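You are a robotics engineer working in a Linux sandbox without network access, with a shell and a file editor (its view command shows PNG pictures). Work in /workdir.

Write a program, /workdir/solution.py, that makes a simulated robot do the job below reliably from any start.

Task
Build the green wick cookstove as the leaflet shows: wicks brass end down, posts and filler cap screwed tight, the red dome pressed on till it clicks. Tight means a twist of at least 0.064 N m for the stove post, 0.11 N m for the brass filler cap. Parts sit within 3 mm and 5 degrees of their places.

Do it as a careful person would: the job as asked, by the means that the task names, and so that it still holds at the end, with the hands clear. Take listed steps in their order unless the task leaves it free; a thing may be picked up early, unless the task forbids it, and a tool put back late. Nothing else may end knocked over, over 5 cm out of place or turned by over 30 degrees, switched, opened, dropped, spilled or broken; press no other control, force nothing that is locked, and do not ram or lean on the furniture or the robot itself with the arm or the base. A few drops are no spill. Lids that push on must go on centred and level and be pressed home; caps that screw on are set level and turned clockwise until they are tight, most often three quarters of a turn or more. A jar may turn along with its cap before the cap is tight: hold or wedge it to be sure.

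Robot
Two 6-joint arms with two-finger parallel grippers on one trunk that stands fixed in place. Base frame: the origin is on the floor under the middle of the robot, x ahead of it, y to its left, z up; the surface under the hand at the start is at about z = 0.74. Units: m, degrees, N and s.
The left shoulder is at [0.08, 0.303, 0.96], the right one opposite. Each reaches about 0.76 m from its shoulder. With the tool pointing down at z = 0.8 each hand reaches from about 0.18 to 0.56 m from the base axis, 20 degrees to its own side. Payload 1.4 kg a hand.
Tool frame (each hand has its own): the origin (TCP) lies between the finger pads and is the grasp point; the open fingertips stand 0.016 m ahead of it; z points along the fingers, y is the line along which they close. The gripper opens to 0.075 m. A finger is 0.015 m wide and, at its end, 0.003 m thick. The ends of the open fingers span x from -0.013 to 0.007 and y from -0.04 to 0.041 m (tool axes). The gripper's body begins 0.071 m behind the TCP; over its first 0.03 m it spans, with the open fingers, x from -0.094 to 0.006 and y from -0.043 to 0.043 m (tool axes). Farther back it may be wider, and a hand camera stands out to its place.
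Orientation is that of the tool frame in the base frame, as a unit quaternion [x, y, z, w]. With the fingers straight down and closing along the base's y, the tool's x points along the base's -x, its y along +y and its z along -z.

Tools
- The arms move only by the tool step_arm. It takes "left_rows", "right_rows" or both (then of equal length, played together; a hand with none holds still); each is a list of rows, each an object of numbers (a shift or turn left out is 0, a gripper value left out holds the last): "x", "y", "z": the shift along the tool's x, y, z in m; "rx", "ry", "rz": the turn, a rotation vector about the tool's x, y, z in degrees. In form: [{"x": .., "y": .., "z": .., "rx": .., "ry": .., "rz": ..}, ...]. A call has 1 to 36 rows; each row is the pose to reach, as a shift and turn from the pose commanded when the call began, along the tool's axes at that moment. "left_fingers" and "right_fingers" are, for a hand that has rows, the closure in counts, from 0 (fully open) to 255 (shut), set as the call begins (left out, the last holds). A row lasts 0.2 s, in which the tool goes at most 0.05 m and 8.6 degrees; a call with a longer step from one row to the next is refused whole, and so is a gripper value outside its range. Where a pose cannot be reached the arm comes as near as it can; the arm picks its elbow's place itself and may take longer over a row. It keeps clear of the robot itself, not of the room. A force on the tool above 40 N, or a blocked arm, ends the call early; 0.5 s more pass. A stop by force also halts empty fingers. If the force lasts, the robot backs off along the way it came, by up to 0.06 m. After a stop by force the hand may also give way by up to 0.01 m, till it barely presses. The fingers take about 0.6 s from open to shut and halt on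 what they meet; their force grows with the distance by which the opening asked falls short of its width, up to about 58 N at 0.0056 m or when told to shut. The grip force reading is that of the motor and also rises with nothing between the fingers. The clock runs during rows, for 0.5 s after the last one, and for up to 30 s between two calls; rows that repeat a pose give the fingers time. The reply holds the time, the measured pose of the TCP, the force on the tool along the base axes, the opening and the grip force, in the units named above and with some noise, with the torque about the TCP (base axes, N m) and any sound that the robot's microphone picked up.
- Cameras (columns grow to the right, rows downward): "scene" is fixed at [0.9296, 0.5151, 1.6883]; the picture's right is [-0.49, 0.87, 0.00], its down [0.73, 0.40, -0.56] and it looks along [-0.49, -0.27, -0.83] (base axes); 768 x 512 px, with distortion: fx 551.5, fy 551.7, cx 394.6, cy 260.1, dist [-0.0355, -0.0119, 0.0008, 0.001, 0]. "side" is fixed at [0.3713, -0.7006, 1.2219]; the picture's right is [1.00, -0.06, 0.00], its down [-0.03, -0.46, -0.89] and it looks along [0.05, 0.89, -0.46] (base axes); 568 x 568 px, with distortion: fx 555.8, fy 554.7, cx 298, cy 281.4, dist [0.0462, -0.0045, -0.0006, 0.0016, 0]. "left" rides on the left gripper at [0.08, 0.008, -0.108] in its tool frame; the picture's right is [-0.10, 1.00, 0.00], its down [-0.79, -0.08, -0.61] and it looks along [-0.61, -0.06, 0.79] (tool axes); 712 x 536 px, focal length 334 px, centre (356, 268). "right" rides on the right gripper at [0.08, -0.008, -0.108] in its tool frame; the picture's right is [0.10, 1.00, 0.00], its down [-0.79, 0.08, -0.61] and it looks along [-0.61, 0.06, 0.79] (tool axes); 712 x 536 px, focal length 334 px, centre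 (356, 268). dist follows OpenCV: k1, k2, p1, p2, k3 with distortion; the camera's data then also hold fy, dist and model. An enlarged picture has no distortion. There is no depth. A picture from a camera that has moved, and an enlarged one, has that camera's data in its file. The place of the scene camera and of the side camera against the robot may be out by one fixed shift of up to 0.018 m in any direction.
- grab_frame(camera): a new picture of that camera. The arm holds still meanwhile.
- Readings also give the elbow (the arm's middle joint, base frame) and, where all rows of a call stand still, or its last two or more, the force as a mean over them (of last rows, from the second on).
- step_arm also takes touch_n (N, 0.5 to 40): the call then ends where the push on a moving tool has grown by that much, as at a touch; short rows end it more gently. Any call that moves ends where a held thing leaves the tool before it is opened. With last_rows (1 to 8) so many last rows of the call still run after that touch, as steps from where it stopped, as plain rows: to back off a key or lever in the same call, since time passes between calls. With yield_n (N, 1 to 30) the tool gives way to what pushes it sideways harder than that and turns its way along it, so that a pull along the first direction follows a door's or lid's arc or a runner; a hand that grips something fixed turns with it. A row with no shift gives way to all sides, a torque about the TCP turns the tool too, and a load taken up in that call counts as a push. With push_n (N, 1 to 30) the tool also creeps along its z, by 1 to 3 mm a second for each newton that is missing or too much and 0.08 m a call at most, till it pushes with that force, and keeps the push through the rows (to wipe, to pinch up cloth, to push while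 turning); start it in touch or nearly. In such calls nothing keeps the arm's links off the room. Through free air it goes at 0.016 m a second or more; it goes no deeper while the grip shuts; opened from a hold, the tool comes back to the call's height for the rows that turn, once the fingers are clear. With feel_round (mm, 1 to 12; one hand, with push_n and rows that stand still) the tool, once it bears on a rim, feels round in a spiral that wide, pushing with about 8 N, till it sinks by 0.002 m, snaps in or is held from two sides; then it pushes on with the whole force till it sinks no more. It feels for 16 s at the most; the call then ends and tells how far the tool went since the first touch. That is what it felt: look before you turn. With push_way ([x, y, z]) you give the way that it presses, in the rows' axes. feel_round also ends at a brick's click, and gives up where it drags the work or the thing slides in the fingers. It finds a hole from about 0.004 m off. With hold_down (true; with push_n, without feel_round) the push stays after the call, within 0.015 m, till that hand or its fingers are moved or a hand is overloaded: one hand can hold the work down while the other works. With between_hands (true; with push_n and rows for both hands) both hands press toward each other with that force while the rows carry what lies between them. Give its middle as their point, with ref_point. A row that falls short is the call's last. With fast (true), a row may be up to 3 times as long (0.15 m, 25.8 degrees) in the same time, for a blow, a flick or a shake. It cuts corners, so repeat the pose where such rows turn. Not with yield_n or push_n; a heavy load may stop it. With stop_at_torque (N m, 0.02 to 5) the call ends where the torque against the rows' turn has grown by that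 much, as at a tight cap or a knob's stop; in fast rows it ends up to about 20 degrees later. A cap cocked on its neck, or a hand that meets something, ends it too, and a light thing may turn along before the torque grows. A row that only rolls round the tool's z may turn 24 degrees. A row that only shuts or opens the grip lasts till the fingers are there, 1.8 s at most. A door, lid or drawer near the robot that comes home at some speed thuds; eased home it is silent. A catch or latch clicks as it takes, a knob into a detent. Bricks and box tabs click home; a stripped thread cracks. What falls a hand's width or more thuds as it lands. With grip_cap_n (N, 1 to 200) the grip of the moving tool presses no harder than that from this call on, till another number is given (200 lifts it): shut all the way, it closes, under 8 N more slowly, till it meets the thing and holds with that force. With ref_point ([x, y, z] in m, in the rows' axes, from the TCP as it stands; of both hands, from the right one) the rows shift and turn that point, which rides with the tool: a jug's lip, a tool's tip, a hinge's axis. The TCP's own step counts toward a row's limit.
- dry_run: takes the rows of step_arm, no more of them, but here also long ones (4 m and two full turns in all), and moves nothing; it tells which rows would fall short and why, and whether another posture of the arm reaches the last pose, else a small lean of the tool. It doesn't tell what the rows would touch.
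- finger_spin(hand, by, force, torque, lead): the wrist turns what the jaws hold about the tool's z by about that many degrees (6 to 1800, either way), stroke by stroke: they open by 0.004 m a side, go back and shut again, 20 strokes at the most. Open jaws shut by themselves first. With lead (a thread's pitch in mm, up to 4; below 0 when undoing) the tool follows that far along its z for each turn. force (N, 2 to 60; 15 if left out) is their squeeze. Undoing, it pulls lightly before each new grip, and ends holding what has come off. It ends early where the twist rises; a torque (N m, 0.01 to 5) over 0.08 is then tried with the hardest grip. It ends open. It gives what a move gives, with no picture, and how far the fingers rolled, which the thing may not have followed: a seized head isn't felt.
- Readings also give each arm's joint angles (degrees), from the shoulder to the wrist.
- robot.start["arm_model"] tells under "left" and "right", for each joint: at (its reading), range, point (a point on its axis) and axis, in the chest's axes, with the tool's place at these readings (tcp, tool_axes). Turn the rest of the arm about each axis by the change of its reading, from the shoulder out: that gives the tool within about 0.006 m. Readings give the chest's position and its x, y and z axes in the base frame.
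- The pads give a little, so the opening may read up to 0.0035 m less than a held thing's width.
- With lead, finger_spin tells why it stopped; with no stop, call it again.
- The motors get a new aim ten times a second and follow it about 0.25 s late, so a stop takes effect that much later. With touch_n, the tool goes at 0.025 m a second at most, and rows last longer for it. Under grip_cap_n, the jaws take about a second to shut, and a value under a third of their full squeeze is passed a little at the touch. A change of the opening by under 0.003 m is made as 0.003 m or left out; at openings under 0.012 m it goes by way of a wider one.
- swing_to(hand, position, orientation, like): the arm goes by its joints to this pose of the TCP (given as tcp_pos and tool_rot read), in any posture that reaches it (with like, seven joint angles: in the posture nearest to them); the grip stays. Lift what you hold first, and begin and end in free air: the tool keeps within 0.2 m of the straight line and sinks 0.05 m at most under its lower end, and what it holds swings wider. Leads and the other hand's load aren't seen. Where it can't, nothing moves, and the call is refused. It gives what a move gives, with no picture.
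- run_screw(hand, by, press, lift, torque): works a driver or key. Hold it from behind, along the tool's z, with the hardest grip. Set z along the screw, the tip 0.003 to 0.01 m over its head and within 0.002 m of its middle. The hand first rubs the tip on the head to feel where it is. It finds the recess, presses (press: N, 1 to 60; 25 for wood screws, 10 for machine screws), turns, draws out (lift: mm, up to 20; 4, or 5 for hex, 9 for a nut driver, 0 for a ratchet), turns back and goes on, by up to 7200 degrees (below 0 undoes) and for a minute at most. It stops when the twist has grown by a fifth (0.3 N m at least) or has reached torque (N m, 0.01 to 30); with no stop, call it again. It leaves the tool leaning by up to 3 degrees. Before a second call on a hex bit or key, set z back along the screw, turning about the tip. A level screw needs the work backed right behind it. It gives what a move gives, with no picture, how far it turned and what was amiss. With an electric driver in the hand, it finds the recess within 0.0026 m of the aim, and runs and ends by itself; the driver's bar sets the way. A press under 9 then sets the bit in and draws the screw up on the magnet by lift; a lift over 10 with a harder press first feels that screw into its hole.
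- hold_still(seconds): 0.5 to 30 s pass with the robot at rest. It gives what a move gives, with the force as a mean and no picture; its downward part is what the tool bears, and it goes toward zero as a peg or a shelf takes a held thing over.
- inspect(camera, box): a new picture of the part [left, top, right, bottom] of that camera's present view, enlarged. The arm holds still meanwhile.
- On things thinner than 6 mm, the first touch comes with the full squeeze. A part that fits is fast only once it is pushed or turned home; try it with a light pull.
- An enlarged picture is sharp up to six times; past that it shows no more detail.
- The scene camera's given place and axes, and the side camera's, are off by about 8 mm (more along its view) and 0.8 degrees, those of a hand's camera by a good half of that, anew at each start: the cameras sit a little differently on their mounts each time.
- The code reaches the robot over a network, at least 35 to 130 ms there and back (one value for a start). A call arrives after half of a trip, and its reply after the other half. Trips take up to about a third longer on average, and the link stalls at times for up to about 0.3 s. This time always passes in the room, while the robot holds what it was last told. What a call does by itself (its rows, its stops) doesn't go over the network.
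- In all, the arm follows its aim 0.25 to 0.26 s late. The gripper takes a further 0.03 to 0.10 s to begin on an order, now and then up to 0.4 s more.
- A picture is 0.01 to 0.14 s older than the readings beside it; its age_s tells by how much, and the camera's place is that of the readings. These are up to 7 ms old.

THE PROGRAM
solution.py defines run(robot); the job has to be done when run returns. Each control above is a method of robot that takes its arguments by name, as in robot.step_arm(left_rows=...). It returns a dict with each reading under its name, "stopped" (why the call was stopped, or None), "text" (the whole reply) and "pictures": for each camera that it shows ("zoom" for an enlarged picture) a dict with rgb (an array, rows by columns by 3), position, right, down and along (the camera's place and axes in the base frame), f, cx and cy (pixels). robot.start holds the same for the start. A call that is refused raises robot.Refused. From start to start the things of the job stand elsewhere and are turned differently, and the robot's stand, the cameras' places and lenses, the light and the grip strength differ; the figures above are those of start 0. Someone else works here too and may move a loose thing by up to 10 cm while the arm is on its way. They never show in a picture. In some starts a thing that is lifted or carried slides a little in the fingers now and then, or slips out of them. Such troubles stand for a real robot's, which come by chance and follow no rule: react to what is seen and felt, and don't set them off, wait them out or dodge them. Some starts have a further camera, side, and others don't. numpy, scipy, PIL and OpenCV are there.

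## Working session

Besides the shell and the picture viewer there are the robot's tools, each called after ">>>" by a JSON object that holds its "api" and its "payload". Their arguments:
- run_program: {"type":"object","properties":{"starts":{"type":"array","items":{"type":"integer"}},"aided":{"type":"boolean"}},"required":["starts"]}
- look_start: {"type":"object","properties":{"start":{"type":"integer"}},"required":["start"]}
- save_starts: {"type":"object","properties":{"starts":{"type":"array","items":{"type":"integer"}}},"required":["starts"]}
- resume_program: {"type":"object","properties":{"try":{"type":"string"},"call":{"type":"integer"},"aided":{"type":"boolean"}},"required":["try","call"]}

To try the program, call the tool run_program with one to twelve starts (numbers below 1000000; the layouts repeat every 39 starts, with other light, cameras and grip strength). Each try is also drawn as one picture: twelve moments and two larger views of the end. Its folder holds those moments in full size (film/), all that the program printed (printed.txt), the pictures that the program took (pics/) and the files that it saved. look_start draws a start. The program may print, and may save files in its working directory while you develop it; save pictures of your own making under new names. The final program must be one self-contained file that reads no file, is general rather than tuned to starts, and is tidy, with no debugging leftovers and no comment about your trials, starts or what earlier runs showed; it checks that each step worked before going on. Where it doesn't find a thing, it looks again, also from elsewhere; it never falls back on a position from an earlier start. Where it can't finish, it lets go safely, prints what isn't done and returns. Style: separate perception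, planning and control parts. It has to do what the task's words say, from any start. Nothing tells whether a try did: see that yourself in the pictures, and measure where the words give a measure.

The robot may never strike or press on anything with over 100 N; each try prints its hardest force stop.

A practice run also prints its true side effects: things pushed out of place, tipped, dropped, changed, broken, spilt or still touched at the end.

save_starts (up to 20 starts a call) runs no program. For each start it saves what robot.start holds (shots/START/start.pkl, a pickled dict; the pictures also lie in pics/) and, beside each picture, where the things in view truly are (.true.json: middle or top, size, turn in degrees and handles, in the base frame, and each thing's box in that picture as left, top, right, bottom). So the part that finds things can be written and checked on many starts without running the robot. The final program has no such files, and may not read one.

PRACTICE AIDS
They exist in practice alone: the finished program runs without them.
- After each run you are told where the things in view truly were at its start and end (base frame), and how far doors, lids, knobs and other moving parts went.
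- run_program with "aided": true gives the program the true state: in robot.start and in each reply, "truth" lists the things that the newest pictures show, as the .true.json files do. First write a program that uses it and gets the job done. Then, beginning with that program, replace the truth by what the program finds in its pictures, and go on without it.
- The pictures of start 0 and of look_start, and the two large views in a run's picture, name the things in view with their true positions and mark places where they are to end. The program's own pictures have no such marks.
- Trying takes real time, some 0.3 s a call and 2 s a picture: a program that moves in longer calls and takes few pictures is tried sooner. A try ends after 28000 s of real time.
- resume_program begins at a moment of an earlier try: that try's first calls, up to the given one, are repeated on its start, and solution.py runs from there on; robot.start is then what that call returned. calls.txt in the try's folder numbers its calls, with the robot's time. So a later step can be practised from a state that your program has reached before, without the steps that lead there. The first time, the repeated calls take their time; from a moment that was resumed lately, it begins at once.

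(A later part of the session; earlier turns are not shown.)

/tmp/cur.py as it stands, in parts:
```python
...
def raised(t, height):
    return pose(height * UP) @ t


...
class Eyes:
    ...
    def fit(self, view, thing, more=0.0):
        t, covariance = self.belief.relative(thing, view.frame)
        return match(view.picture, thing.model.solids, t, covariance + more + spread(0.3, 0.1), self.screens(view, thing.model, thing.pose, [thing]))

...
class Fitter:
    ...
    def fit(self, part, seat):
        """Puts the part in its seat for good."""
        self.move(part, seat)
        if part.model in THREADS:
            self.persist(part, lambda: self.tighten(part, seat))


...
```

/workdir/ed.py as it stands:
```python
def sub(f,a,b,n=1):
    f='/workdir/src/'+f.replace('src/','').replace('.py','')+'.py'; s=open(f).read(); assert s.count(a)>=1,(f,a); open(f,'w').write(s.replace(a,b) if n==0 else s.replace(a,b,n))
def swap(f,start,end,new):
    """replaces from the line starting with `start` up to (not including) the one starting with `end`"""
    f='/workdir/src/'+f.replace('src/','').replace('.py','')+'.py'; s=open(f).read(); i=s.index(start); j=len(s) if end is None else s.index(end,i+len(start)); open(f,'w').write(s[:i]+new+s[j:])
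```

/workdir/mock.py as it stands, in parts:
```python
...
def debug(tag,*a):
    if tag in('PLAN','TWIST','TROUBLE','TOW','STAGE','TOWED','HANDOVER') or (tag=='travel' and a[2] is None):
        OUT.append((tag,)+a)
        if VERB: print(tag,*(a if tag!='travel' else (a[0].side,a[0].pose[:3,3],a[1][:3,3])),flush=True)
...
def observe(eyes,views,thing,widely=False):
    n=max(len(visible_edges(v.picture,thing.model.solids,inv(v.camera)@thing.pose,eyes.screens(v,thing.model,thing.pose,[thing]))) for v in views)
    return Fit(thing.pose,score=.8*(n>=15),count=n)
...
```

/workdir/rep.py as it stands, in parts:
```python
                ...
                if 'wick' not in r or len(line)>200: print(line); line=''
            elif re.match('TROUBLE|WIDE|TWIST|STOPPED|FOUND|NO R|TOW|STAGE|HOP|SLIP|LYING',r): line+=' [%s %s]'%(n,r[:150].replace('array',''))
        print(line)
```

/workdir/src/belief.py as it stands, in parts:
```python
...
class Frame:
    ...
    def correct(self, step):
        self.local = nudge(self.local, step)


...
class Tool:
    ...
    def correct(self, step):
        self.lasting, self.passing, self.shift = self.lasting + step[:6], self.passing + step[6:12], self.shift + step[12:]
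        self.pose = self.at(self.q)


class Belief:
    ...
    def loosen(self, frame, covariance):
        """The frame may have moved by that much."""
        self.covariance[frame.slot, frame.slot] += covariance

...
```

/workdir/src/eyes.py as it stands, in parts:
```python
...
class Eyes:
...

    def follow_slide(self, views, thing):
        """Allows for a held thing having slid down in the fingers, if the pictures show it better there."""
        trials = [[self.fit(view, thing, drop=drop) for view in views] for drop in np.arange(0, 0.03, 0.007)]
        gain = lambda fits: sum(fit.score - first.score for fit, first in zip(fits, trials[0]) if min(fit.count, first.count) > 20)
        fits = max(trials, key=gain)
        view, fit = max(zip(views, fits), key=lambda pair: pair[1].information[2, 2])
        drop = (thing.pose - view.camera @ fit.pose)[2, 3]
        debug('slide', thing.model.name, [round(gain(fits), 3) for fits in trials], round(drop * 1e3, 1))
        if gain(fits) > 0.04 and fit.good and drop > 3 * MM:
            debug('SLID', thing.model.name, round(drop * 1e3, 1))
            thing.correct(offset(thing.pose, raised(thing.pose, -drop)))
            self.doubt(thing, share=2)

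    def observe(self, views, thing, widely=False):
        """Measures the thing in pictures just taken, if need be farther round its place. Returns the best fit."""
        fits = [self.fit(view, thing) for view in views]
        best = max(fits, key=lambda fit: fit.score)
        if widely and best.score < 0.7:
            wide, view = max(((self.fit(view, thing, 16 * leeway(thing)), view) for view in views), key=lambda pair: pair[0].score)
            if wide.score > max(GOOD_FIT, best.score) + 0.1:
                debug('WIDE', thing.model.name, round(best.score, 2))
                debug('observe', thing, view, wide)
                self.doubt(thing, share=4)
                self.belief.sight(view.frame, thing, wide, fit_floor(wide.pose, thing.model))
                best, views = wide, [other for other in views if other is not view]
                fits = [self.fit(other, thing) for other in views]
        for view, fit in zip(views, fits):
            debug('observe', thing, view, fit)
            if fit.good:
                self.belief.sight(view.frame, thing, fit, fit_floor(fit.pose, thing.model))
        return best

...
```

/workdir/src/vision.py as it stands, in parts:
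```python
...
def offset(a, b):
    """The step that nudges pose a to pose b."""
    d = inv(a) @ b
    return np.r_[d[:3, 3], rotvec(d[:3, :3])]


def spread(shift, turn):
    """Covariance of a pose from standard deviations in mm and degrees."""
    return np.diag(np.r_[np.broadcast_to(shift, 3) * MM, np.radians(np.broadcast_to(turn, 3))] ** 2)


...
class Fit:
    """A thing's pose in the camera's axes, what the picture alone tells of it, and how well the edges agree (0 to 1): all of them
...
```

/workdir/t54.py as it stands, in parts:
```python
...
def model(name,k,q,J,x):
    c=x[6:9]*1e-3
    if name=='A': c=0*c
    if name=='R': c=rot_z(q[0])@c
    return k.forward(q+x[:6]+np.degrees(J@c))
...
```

```bash
cd /workdir && python - <<'E'
from ed import *
swap('eyes','    def follow_slide(self','    def observe(self','''    def follow_slide(self, views, thing):
        """Allows for a held thing having slid down in the fingers, if its ends show better there."""
        trials = {drop: [self.fit(view, thing, drop=drop) for view in views] for drop in np.arange(0, 0.03, 0.007)}
        gain = lambda drop: sum(fit.ends - first.ends for fit, first in zip(trials[drop], trials[0]) if fit.good and first.count > 20)
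        drop = max(trials, key=gain)
        if gain(drop) > 0.3:
            debug('SLID', thing.model.name, [round(gain(drop), 2) for drop in trials])
            thing.correct(offset(thing.pose, raised(thing.pose, -drop)))
            self.belief.loosen(thing, spread([0, 0, 5], 0))

''')
E
sed -i 's/HOP|SLIP|LYING/HOP|SLID|LYING|HAND|EXC/' rep.py
python build.py devrec exp0; cp -r src bak/src_0915
```

```text
2503 solution.py
```

>>> {"api": "run_program", "payload": {"starts": [70,43]}}

```text
start 70: the program ran to its end; ended at 980 s after 785 calls; force stops 0; side effects: none; picture: runs/034_start70/film.png
truly, at the start (base frame, m): green stove tank middle [0.679, 0.152, 0.792], turned -11.0 degrees; stove wick middle [0.512, 0.444, 0.783], turned -101.0 degrees; stove wick middle [0.505, 0.408, 0.783], turned -101.0 degrees; stove wick middle [0.498, 0.373, 0.783], turned -101.0 degrees; stove wick middle [0.491, 0.338, 0.783], turned -101.0 degrees; stove wick middle [0.551, 0.436, 0.783], turned -101.0 degrees; stove wick middle [0.544, 0.401, 0.783], turned -101.0 degrees; stove wick middle [0.537, 0.365, 0.783], turned -101.0 degrees; stove wick middle [0.53, 0.33, 0.783], turned -101.0 degrees; inner burner sleeve middle [0.635, 0.523, 0.772], turned -4.0 degrees; outer burner sleeve middle [0.742, 0.589, 0.78], turned 82.0 degrees; green heat shield middle [0.681, 0.386, 0.787], turned 147.0 degrees; flame spreader middle [0.467, 0.191, 0.754], turned -14.0 degrees; black pot ring middle [0.745, -0.197, 0.752], turned 108.0 degrees; stove post middle [0.51, -0.141, 0.826], turned -95.0 degrees; stove post middle [0.506, -0.185, 0.826], turned -95.0 degrees
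truly, at the end (base frame, m): green stove tank middle [0.522, 0.192, 0.792], turned -19.0 degrees; stove wick middle [0.521, 0.229, 0.83], turned -139.0 degrees; stove wick middle [0.548, 0.22, 0.83], turned -99.0 degrees; stove wick middle [0.55, 0.167, 0.83], turned -129.0 degrees; stove wick middle [0.56, 0.193, 0.83], turned -119.0 degrees; stove wick middle [0.486, 0.19, 0.83], turned -129.0 degrees; stove wick middle [0.495, 0.217, 0.83], turned -108.0 degrees; stove wick middle [0.498, 0.164, 0.83], turned -119.0 degrees; stove wick middle [0.525, 0.155, 0.83], turned -120.0 degrees; inner burner sleeve middle [0.523, 0.192, 0.867], turned -33.0 degrees; outer burner sleeve middle [0.523, 0.192, 0.875], turned 31.0 degrees; green heat shield middle [0.681, 0.386, 0.787], turned 147.0 degrees; flame spreader middle [0.522, 0.192, 0.906], turned -4.0 degrees; black pot ring middle [0.697, -0.081, 0.752], turned 158.0 degrees; stove post middle [0.509, -0.14, 0.826], turned -94.0 degrees; stove post middle [0.506, -0.185, 0.826], turned -95.0 degrees
Stopped because the pot ring is not where it should be. Not done: post, post, post, heat shield, pot ring

start 43: the program ran to its end; ended at 1420 s after 1137 calls; force stops 0; side effects: none; picture: runs/034_start43/film.png
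truly, at the start (base frame, m): green stove tank middle [0.535, 0.05, 0.792], turned -90.0 degrees; stove wick middle [0.372, 0.344, 0.783], turned -73.0 degrees; stove wick middle [0.382, 0.31, 0.783], turned -73.0 degrees; stove wick middle [0.393, 0.275, 0.783], turned -73.0 degrees; stove wick middle [0.403, 0.241, 0.783], turned -73.0 degrees; stove wick middle [0.41, 0.356, 0.783], turned -73.0 degrees; stove wick middle [0.421, 0.321, 0.783], turned -73.0 degrees; stove wick middle [0.431, 0.287, 0.783], turned -73.0 degrees; stove wick middle [0.442, 0.252, 0.783], turned -73.0 degrees; inner burner sleeve middle [0.416, 0.457, 0.772], turned 171.0 degrees; outer burner sleeve middle [0.531, 0.533, 0.78], turned 160.0 degrees; green heat shield middle [0.577, 0.25, 0.787], turned -79.0 degrees; flame spreader middle [0.371, 0.069, 0.754], turned 83.0 degrees; black pot ring middle [0.643, -0.263, 0.752], turned 174.0 degrees; stove post middle [0.411, -0.227, 0.826], turned -88.0 degrees; stove post middle [0.412, -0.272, 0.826], turned -88.0 degrees
truly, at the end (base frame, m): green stove tank middle [0.452, 0.011, 0.792], turned -120.0 degrees; stove wick middle [0.475, -0.018, 0.83], turned -120.0 degrees; stove wick middle [0.489, 0.006, 0.83], turned -110.0 degrees; stove wick middle [0.447, -0.026, 0.83], turned -110.0 degrees; stove wick middle [0.481, 0.034, 0.83], turned -89.0 degrees; stove wick middle [0.423, -0.012, 0.83], turned -110.0 degrees; stove wick middle [0.457, 0.047, 0.83], turned -120.0 degrees; stove wick middle [0.416, 0.016, 0.83], turned -120.0 degrees; stove wick middle [0.43, 0.039, 0.83], turned -121.0 degrees; inner burner sleeve middle [0.452, 0.011, 0.867], turned 120.0 degrees; outer burner sleeve middle [0.452, 0.01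, 0.875], turned 84.0 degrees; green heat shield middle [0.454, 0.012, 0.882], turned -96.0 degrees; flame spreader middle [0.452, 0.011, 0.906], turned 92.0 degrees; black pot ring middle [0.453, 0.01, 0.95], turned -120.0 degrees; stove post middle [0.376, -0.034, 0.873], turned -60.0 degrees; stove post middle [0.452, 0.099, 0.873], turned -96.0 degrees
```

```bash
cd /workdir; python rep.py 034 | cut -c1-700; tail -42 runs/034_start70/dev.txt | cut -c1-200
```

```text
== runs/034_start43 
 [31 STAGE flame spreader [0.52 0.39]] |31 flame spreader L 0.1 16 -40 ?spr:.45 ?spr:.49 -> 0.3 0.1 0.4
 [59 TOW tank left [ 76. -44.] 23 [(([0.54, 0.05]), -90), (([0.44, 0.01]), -123)]] [79 FOUND AGAIN tank [448.8   14.97] [450.82   6.16]] [79 TOWED [-4.73  7.08  0.    0.    0.    3.43] [0.45 0.01] -119] |79 red dome R 1.31 20 30 -> 0.1 -0.1 0.1
 |112 filler cap R 1.53 24 20 -> 0.1 4.5 0.3
 [145 TWIST filler cap left 29 0.02097341150176346 120.0] -> 0.1 0.4 0.3 screwed 758 [0.06 0.32 0.34]7][0.04][0.2  0.26 0.22][0.19 0.33 0.28]
 |223 wick L 0.45 24 7 -> 0.7 0.0 0.2 |253 wick L 0.45 24 6 -> 0.2 -0.0 0.1 |282 wick L 0.53 20 -3 -> 0.4 -0.1 0.1 |315 wick L 0.53 20 -13 -> 0.4 -0.1 0.1 |347 wick L 0.38 16 7 -> 0.4 -0.1 0.1 |378 wick L 0.34 16 7 -> 0.5 -0.2 0.2
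 |406 wick L 0.44 20 -3 -> 0.5 -0.0 0.1 |437 wick L 0.37 16 -3 -> 0.2 -0.1 0.3 |468 inner sleeve L 0.12 20 20 -> 0.8 -0.2 0.4
 |498 flame spreader L 0.18 20 10 -> 0.7 -0.6 0.0
 |533 outer sleeve L 0.63 24 20 -> 0.5 -0.5 0.1
 |568 post R 1.04 32 2 [599 SLID post [np.float64(0.0), np.float64(0.92), np.float64(0.91), np.float64(0.91), np.float64(0.91)]] [599 HOP post -0.2] [619 SLID post [np.float64(0.0), np.float64(1.04), np.float64(1.04), np.float64(1.04), np.float64(1.04)]] [619 HOP post 0.7] [640 SLID post [np.float64(0.0), np.float64(0.82), np.float64(0.82), np.float64(0.82), np.float64(0.8)]] [640 HOP post -0.9] -> 0.3 1.4 0.1
 [666 TWIST post left 14 0.1 120.0] ?pos:.48 -> 0.4 -0.8 0.3 screwed 1105 [ 0.38 -0.73  0.3 ][0.03][0.03][0.04][0.09][0.13 0.12 0.22]
 |751 post R 0.57 28 2 [786 HOP post 0.6] [812 HOP post 0.1] -> 0.3 2.3 0.1
 [838 TWIST post right 34 0.1 120.0] -> 0.3 -0.6 0.0 screwed 1102 [0.32 0.24 0.  ][0.05][0.03][0.04][0.13][0.18 0.17 0.28]
 |936 post R 0.04 16 12 -> 0.4 2.3 0.1
 [976 TWIST post left 14 0.1 120.0] -> 0.5 -0.8 0.3 screwed 1102 [ 0.4  -1.51  0.28][0.04][0.04][0.02][0.11][0.11 0.11 0.16]
 |1066 heat shield L 1.12 32 0 -> 2.2 -0.4 0.2
 |1097 pot ring R 2.13 24 25 -> 0.5 -0.4 0.1

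== runs/034_start70 Stopped because the pot ring is not where it should be. Not done: post, post, post, heat shield, pot ring
 [31 STAGE flame spreader [0.47 0.6 ]] |31 flame spreader L 0.12 16 -20 -> 0.5 0.4 0.8
 [61 TOW tank left [-76. -44.] 27 [(([0.68, 0.15]), -12), (([0.51, 0.15]), -31)]] [76 FOUND AGAIN tank [525.59 155.11] [527.97 153.57]] [76 TOWED [7.56 8.56 0.   0.   0.   1.7 ] [0.53 0.16] -29] [76 STAGE red dome [ 0.51 -0.06]] |76 red dome R 2.08 36 30 -> 0.7 -0.6 0.6
 |107 red dome L 2.62 28 -40 [136 HOP red dome 0.2] -> 0.2 -0.2 0.3
 |166 filler cap R 0.9 28 30 -> 0.4 4.4 0.3
 [203 TWIST filler cap left 29 0.02097341150176346 105.0] ?tan:.17 ?tan:.21 ?tan:.20 ?tan:.16 ?tan:.22 ?tan:.19 ?tan:.24 ?tan:.22 ?tan:.27 ?tan:.25 ?tan:.23 ?tan:.41 ?tan:.06 ?tan:.43 -> 0.2 1.3 0.4 screwed 827 [0.17 0.62 0.3 ]5][0.11][0.23 0.35 0.28][0.23 0.13 0.34]
 |325 wick L 0.49 24 9 [340 TROUBLE the tank has moved] -> 0.5 -0.2 0.3 |361 wick L 0.35 20 9 -> 0.4 -0.1 0.2 |393 wick L 0.52 20 9 -> 0.3 -0.2 0.4 |422 wick L 0.54 16 -1 -> 0.5 -0.1 0.1 |451 wick L 0.39 16 19 -> 0.4 -0.1 0.2
 |479 wick L 0.34 16 9 -> 0.3 -0.1 0.2 |510 wick L 0.43 20 9 -> 0.3 -0.0 0.3 |542 wick L 0.35 20 19 -> 0.4 -0.1 0.5 |570 inner sleeve L 1.34 36 20 -> 1.3 0.1 0.3
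 |603 flame spreader L 0.18 20 40 -> 0.2 -0.6 0.1
 [632 STAGE outer sleeve [0.51 0.56]] |632 outer sleeve L 9.46 68 40 -> 1.7 0.3 0.5
 |668 outer sleeve L 0.57 24 20 -> 1.0 -0.2 0.4
 [701 TOW pot ring right [81. 47.] 47 [(([ 0.74, -0.2 ]), 108), (([ 0.69, -0.15]), 109)]] [722 FOUND AGAIN pot ring [ 716.73 -119.65] [ 693.36 -150.86]] [722 TOWED [ 21.39 -33.2    0.     0.     0.   143.43] [ 0.72 -0.12] -108] [722 TOW pot ring right [ -0. -94.] 35 [(([ 0.72, -0.12]), -108), (([ 0.69, -0.11]), -105)]] [743 FOUND AGAIN pot ring [696.04 -78.52] [ 692.54 -116.14]] [743 TOWED [-37.01  -1.62   0.     0.     0.    23.22] [ 0.7  -0.08] -82] [743 TOW pot ring right [ -0. -94.] 35 [(([ 0.7 , -0.08]), -82), (([ 0.65, -0.04]), -114)]] ?rin:.34 [745 TROUBLE the pot ring is not where it should be] [750 FOUND AGAIN pot ring [696.35 -81.36] [696.04 -78.52]] [750 TOW pot ring right [-81.  
[766 171 1634] search pot ring 0.68 0.82 (696 -81)
[766 171 1634] FOUND AGAIN pot ring [695.81 -80.87] [696.71 -82.28]
[766 171 1634] TOW pot ring right [-81.  47.] 35 [(array([ 0.7 , -0.08]), 38), (array([ 0.65, -0.04]), 6)]
[769 172 1638] obs pot ring f724 score 0.31 n539 [ 2.35  3.46 -3.84 -0.01  0.47 -0.21]
[769 172 1638] TROUBLE the pot ring is not where it should be
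[774 172 1646] search pot ring 0.68 0.82 (697 -82)
[774 172 1646] FOUND AGAIN pot ring [696.89 -82.24] [695.81 -80.87]
[774 173 1646] TOW pot ring right [-81.  47.] 35 [(array([ 0.7 , -0.08]), 38), (array([ 0.66, -0.04]), 6)]
[776 173 1650] obs pot ring f707 score 0.17 n519 [ 0.67  4.67 -5.86  0.15  0.78  0.29]
[776 173 1650] TROUBLE the pot ring is not where it should be
[781 174 1658] search pot ring 0.68 0.81 (696 -83)
[781 174 1658] FOUND AGAIN pot ring [696.27 -82.56] [696.89 -82.24]
[781 174 1658] TOW pot ring right [-81.  47.] 35 [(array([ 0.7 , -0.08]), 38), (array([ 0.66, -0.05]), 9)]
[784 174 1663] obs pot ring f724 score 0.23 n530 [ 2.46  5.39 -4.85  0.06  0.59  0.22]
[784 174 1663] EXCEPTION Traceback (most recent call last):
  File "solution.py", line 2380, in run
    self.assemble()
    ~~~~~~~~~~~~~^^
  File "solution.py", line 2347, in assemble
    self.tow_ring()
    ~~~~~~~~~~~~~^^
  File "solution.py", line 2329, in tow_ring
    if self.fitter.plan(ring, self.seats[RING][0])[0] < self.AWKWARD or not self.fitter.persist(ring, lambda: self.draw_near(ring)):
                                                                            ~~~~~~~~~~~~~~~~~~~^^^^^^^^^^^^^^^^^^^^^^^^^^^^^^^^^^^^
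  File "solution.py", line 2189, in persist
    return action()
  File "solution.py", line 2329, in <lambda>
    if self.fitter.plan(ring, self.seats[RING][0])[0] < self.AWKWARD or not self.fitter.persist(ring, lambda: self.draw_near(ring)):
                                                                                                              ~~~~~~~~~~~~~~^^^^^^
  File "solution.py", line 2315, in draw_near
    self.fitter.tow(thing, tow)
    ~~~~~~~~~~~~~~~^^^^^^^^^^^^
  File "solution.py", line 1986, in tow
    self.seize(arm, thing, tow.grip, tow.hold)
    ~~~~~~~~~~^^^^^^^^^^^^^^^^^^^^^^^^^^^^^^^^
  File "solution.py", line 1943, in seize
    self.close_in(arm, part, grip, hold)
    ~~~~~~~~~~~~~^^^^^^^^^^^^^^^^^^^^^^^
  File "solution.py", line 1923, in close_in
    raise Unseen(base)
<run_path>.Unseen: the pot ring is not where it should be
```

View /workdir/runs/034_start43/film.png

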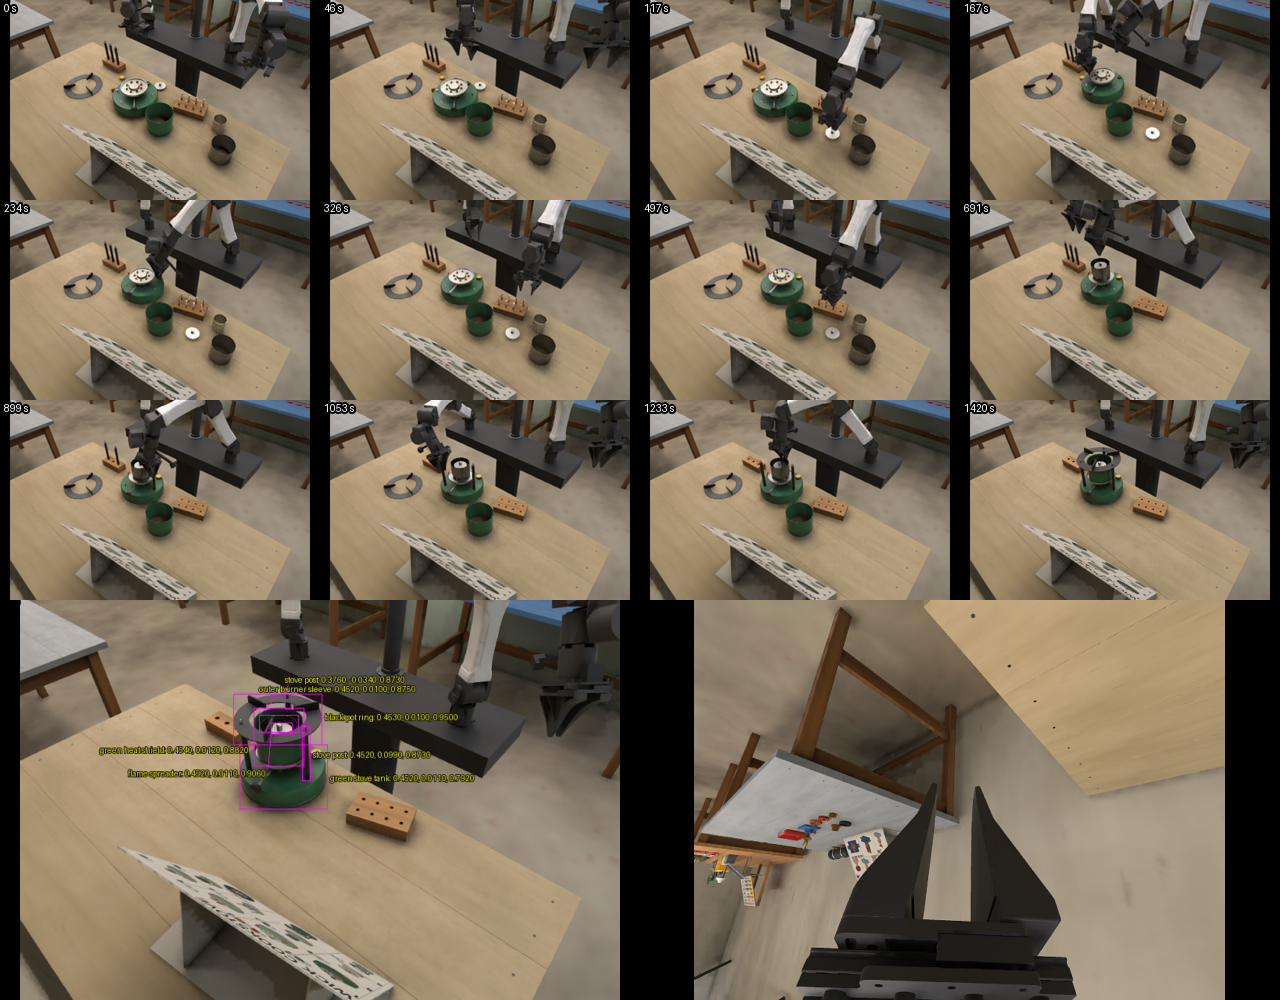

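```bash
cd /workdir && awk -F'[][ ]' '$2>=196 && $2<=262' runs/034_start70/dev.txt | cut -c1-170
```

```text
[196 76 510] drop 1.5 miss [ 0.2   0.3   4.    0.08 -0.25] F [1.2 0.7 5.5] w26.9  
[198 76 513] obs tank f581 score 0.63 n509 [ 0.74  0.44 -0.53 -0.08 -0.14 -0.18]
[198 76 513] obs tank f677 score 0.71 n787 [ 0.07 -1.02 -0.08 -0.06 -0.    0.28]
[198 77 513] obs filler cap f581 score 0.66 n54 [ 0.81  0.16 -0.71 -0.13 -0.37 -0.01]
[198 77 513] obs filler cap f677 score 0.84 n18 [-0.2   0.04 -0.18 -0.03  0.32  0.  ]
[198 77 513] on thread? miss [-0.13  0.19  4.4  -0.08 -0.34] F [1.2 0.7 5.5] w26.9  
[203 77 522] obs tank f1065 score 0.71 n65 [ 0.7   0.35  0.78  0.06 -0.06  0.42]
[203 77 522] obs tank f1662 score 0.69 n317 [-0.02 -0.02 -0.22 -0.14 -0.01 -0.24]
[203 77 522] obs filler cap f1065 score 0.71 n128 [ 0.17  0.26  1.07  0.09  0.24 -0.01]
[203 77 522] obs filler cap f1662 score 0.74 n85 [ 0.31 -0.46 -0.45 -0.04 -0.01  0.05]
[203 77 522] SEATED filler cap True [0.38 4.36 0.31]
[203 78 522] TWIST filler cap left 29 0.02097341150176346 105.0
[206 78 533] obs tank f557 score 0.76 n764 [ 0.14 -0.63 -0.16 -0.12  0.03 -0.17]
[206 78 533] obs filler cap f557 score 0.87 n58 [ 0.08 -0.53 -0.13  0.08 -0.08  0.04]
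[208 79 536] obs filler cap f1657 score 0.75 n208 [-0.74 -1.11 -0.5  -0.09  0.32 -0.13]
[211 79 538] at grip w37.4 F [ 0.  -0.4  0.7] T [ 0.01  0.04 -0.03] [-0.11  0.75  1.23 -0.03 -0.18  0.16]  
[214 79 550] turned 104 w26.9 F [ 1.1 -0.5  2.9] T [0.05 0.07 0.05] [-1.33  1.3  -2.03  0.43  0.43 -0.  ]  
[214 79 550] twists [0.05]
[216 79 553] obs tank f478 score 0.72 n472 [ 0.36  0.11 -0.4  -0.18 -0.1  -0.09]
[216 79 553] obs filler cap f478 score 0.79 n61 [ 0.23 -0.11 -0.42 -0.02 -0.13  0.01]
[216 79 553] screwed 104 [0.18 3.98 0.4 ]
[221 79 570] turned 26 w27.4 F [-1.4  1.9 -0.4] T [0.09 0.03 0.03] [-1.66  0.72 -1.83  0.06  0.53 -0.  ] stopped in row 5 (left hand): the torque grew by the amount asked
[224 79 577] twists [0.06 0.05 0.05]
[226 80 579] obs tank f552 score 0.17 n553 [-2.88  0.21  0.58 -0.17  0.51 -0.09]
[226 80 579] obs filler cap f552 score 0.79 n58 [ 3.68  4.06  0.5   0.09 -0.38  0.42]
[226 80 579] screwed 149 [0.18 4.05 0.39]
[230 80 591] turned 73 w27.1 F [-1.4  0.8 -2.3] T [ 0.09 -0.05 -0.03] [-1.29  2.7  -2.14  0.11  0.43 -0.  ] stopped in row 11 (left hand): the torque grew by the amount a
[233 80 599] twists [0.01 0.48 0.52]
[235 80 602] obs tank f467 score 0.21 n481 [-6.61 -1.03 -4.96  0.21  1.02 -0.34]
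[235 80 602] obs filler cap f467 score 0.85 n40 [ 2.31  6.91 -1.39  0.33  0.    0.37]
[235 80 602] screwed 240 [0.18 3.94 0.39]
[240 80 614] turned 49 w26.9 F [0.  0.8 4.7] T [-0.05  0.03  0.08] [-0.99  3.4  -0.77  0.93  0.28 -0.  ]  
[240 80 614] twists [0.08]
[242 81 618] obs tank f476 score 0.20 n513 [-3.24  2.61 -5.32  0.3   0.51 -0.42]
[242 81 618] obs filler cap f476 score 0.85 n44 [ 1.85  5.38 -1.04  0.27 -0.25  0.08]
[242 81 618] screwed 289 [0.18 3.73 0.37]
[247 81 631] turned 13 w27.4 F [-2.   2.4  0.6] T [-0.11 -0.05 -0.02] [-3.77  2.86 -0.28  0.48  1.07 -0.  ] stopped in row 4 (left hand): the torque grew by the amount as
[250 81 637] twists [0.07 0.06 0.09]
[252 81 640] obs tank f586 score 0.16 n492 [ 3.07  0.02 -0.8  -0.38 -0.46  0.69]
[252 81 640] obs filler cap f586 score 0.81 n59 [ 0.96  7.45  0.06  0.23 -0.16 -0.28]
[252 81 640] screwed 320 [0.18 3.94 0.35]
[257 81 650] turned 76 w27.1 F [-1.1  1.3  0.4] T [ 0.03  0.01 -0.04] [-1.6   4.29 -0.72  0.68  0.19 -0.  ] stopped in row 12 (left hand): the torque grew by the amount a
[260 81 657] twists [0.06 0.55 0.53]
[262 82 659] obs tank f471 score 0.22 n412 [ 9.18  0.83  7.    0.61 -1.97  0.27]
[262 82 659] obs filler cap f471 score 0.87 n38 [ 4.18  7.1  -2.03  0.38 -0.21  0.42]
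[262 82 659] screwed 414 [0.17 3.38 0.35]
```

```bash
cd /workdir && awk -F'[][ ]' '$2>=700 && $2<=750' runs/034_start70/dev.txt | cut -c1-190; cat show.py
```

```text
[701 163 1540] obs tank f644 score 0.81 n200 [-0.27 -0.58  0.6  -0.13 -0.03  0.18]
[701 163 1540] obs tank f1201 score 0.63 n314 [ 0.29  0.27 -0.01  0.1   0.04 -0.13]
[701 164 1540] obs outer sleeve f644 score 0.71 n392 [ 1.16  0.07 -0.5  -0.44  0.22  0.  ]
[701 164 1540] obs outer sleeve f1201 score 0.74 n408 [-1.06  5.01 -0.81  0.13 -0.22  0.  ]
[701 164 1540] SEATED outer sleeve True [ 0.96 -0.22  0.36]
[701 164 1540] TOW pot ring right [81. 47.] 47 [(array([ 0.74, -0.2 ]), 108), (array([ 0.69, -0.15]), 109)]
[705 164 1549] obs pot ring f650 score 0.74 n721 [-0.96  0.31 -3.21  0.73  0.29 -0.48]
[708 165 1552] obs pot ring f646 score 0.74 n684 [ 1.1   0.42 -0.53  0.08  0.02  0.04]
[714 165 1557] at grip w25.9 F [ 1.1  0.1 -0.5] T [-0.02 -0.01  0.  ] [ 0.23 -0.74 -0.49 -0.13 -0.09 -0.2 ]  
[715 165 1558] gripped w4.6 F [ 1.1  1.  -0.4] T [-0.04 -0.1   0.  ] [ 0.93  0.23 -3.06  0.22 -0.38  0.36]  
[716 165 1561] towed w4.6 F [ 2.  -0.2  0.2] T [-0.04 -0.16 -0.08] [ 0.46 -0.33 -3.41  0.25 -0.16 -0.21]  
[722 165 1570] search pot ring 0.70 0.82 (717 -120)
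[722 165 1570] FOUND AGAIN pot ring [ 716.73 -119.65] [ 693.36 -150.86]
[722 165 1570] TOWED [ 21.39 -33.2    0.     0.     0.   143.43] [ 0.72 -0.12] -108
[722 166 1570] TOW pot ring right [ -0. -94.] 35 [(array([ 0.72, -0.12]), -108), (array([ 0.69, -0.11]), -105)]
[725 166 1575] obs pot ring f691 score 0.74 n714 [ 0.58  0.82 -2.98 -0.25 -0.5  -0.38]
[728 166 1579] obs pot ring f648 score 0.74 n622 [-0.09 -0.74 -0.56 -0.04 -0.06  0.02]
[735 166 1584] at grip w25.7 F [2.  0.7 0.5] T [-0.04  0.01 -0.01] [-1.03 -0.25 -0.85 -0.17  0.   -0.01]  
[736 166 1586] gripped w4.6 F [-0.2 -1.   0.5] T [ 0.1  -0.11  0.  ] [-0.46  0.74  0.28 -0.06  0.17  0.2 ]  
[737 166 1589] towed w4.6 F [3.8 1.1 1.3] T [-0.06  0.26  0.  ] [ 1.64  0.23 -1.39  0.32 -0.51 -0.59]  
[743 167 1597] search pot ring 0.68 0.80 (696 -79)
[743 167 1597] FOUND AGAIN pot ring [696.04 -78.52] [ 692.54 -116.14]
[743 167 1597] TOWED [-37.01  -1.62   0.     0.     0.    23.22] [ 0.7  -0.08] -82
[743 167 1597] TOW pot ring right [ -0. -94.] 35 [(array([ 0.7 , -0.08]), -82), (array([ 0.65, -0.04]), -114)]
[745 168 1601] obs pot ring f724 score 0.34 n629 [-1.16 -0.2  -3.24 -0.38 -0.24 -0.07]
[745 168 1601] TROUBLE the pot ring is not where it should be
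[750 168 1608] search pot ring 0.69 0.82 (696 -81)
[750 168 1608] FOUND AGAIN pot ring [696.35 -81.36] [696.04 -78.52]
[750 169 1609] TOW pot ring right [-81.  47.] 35 [(array([ 0.7 , -0.08]), 38), (array([ 0.66, -0.04]), 6)]
# show.py RUN n1 n2 ... : draws the fits of the pictures of the looks that ended at these calls
from dv import *
from parts import *
import parts
M={m.name:m for m in vars(parts).values() if isinstance(m,Model)}
run=sys.argv[1]; log=pickle.load(open(run+'/log.pkl','rb')); files={}
for f in glob.glob(run+'/pics/*.json'):
    d=json.load(open(f)); files[(tuple(d['position']),tuple(d['along']),d['f'],d['cx'],d['age_s'])]=f.replace('.json','.png')
O=[]; last={}
for n,k,r,p in log:
    if p:
        d=list(p.values())[0]; last[k['camera']]=(d,files.get((tuple(d['position']),tuple(d['along']),d['f'],d['cx'],d['age_s'])))
    if n=='note' and k=='observe': O.append(dict(r,file=min(last.values(),key=lambda x:np.linalg.norm(x[0]['position']-r['camera'][:3,3]))[1]))
ims=[]
for n in sys.argv[2:]:
    A=[o for o in O if o['n']==int(n)]
    for f in sorted({o['file'] for o in A}):
        L=[o for o in A if o['file']==f]; p=Picture(loadpic(f))
        ims.append(draw(p,[visible_edges(p,M[o['name']].solids,o['fit'],[(M[u['name']].solids,u['fit']) for u in L if u is not o],gap=5) for o in L],1))
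        print(n,f,[(o['name'],round(float(o['score']),2)) for o in L])
w=min(2,len(ims)); ims+=[0*ims[0]]*(-len(ims)%w)
Image.fromarray(np.vstack([np.hstack(ims[i:i+w]) for i in range(0,len(ims),w)])).save('v/m.png')
```

```bash
cd /workdir && ls && wc -l src/*.py | tail -30
```

```text
__pycache__
bak
build.py
dbg.py
dev.txt
dv.py
ed.py
fit1.py
lg.py
mock.py
mockall.sh
mont.py
mouth.py
pics
prof.py
rep.py
replay.py
runs
shapefit.py
shots
show.py
solution.py
src
start0
t1.py
t10.py
t11.py
t12.py
t13.py
t14.py
t15.py
t16.py
t17.py
t18.py
t19.py
t2.py
t20.py
t21.py
t22.py
t23.py
t24.py
t25.py
t26.py
t27.py
t28.py
t29.py
t3.py
t30.py
t31.py
t32.py
t33.py
t34.py
t35.py
t36.py
t37.py
t38.py
t39.py
t4.py
t40.py
t41.py
t42.py
t43.py
t44.py
t45.py
t46.py
t47.py
t48.py
t49.py
t5.py
t50.py
t51.py
t52.py
t53.py
t54.py
t55.py
t56.py
t57.py
t58.py
t6.py
t60.py
t61.py
t62.py
t63.py
t64.py
t65.py
t66.py
t67.py
t7.py
t8.py
t9.py
v
    59 src/exp2.py
     9 src/exp20.py
    42 src/exp21.py
    24 src/exp22.py
     6 src/exp23.py
    22 src/exp24.py
    39 src/exp3.py
    31 src/exp3a.py
    20 src/exp4.py
    23 src/exp5.py
    31 src/exp6.py
    32 src/exp7.py
    32 src/exp8.py
    17 src/exp9.py
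    25 src/exp_base.py
   152 src/eyes.py
   112 src/finding.py
   388 src/fitter.py
    10 src/head.py
   125 src/job.py
   134 src/kin.py
    92 src/old_survey.py
   108 src/parts.py
   187 src/planning.py
   212 src/room.py
   180 src/shapes.py
   142 src/staging.py
   193 src/vision.py
   159 src/work.py
  3247 total
```

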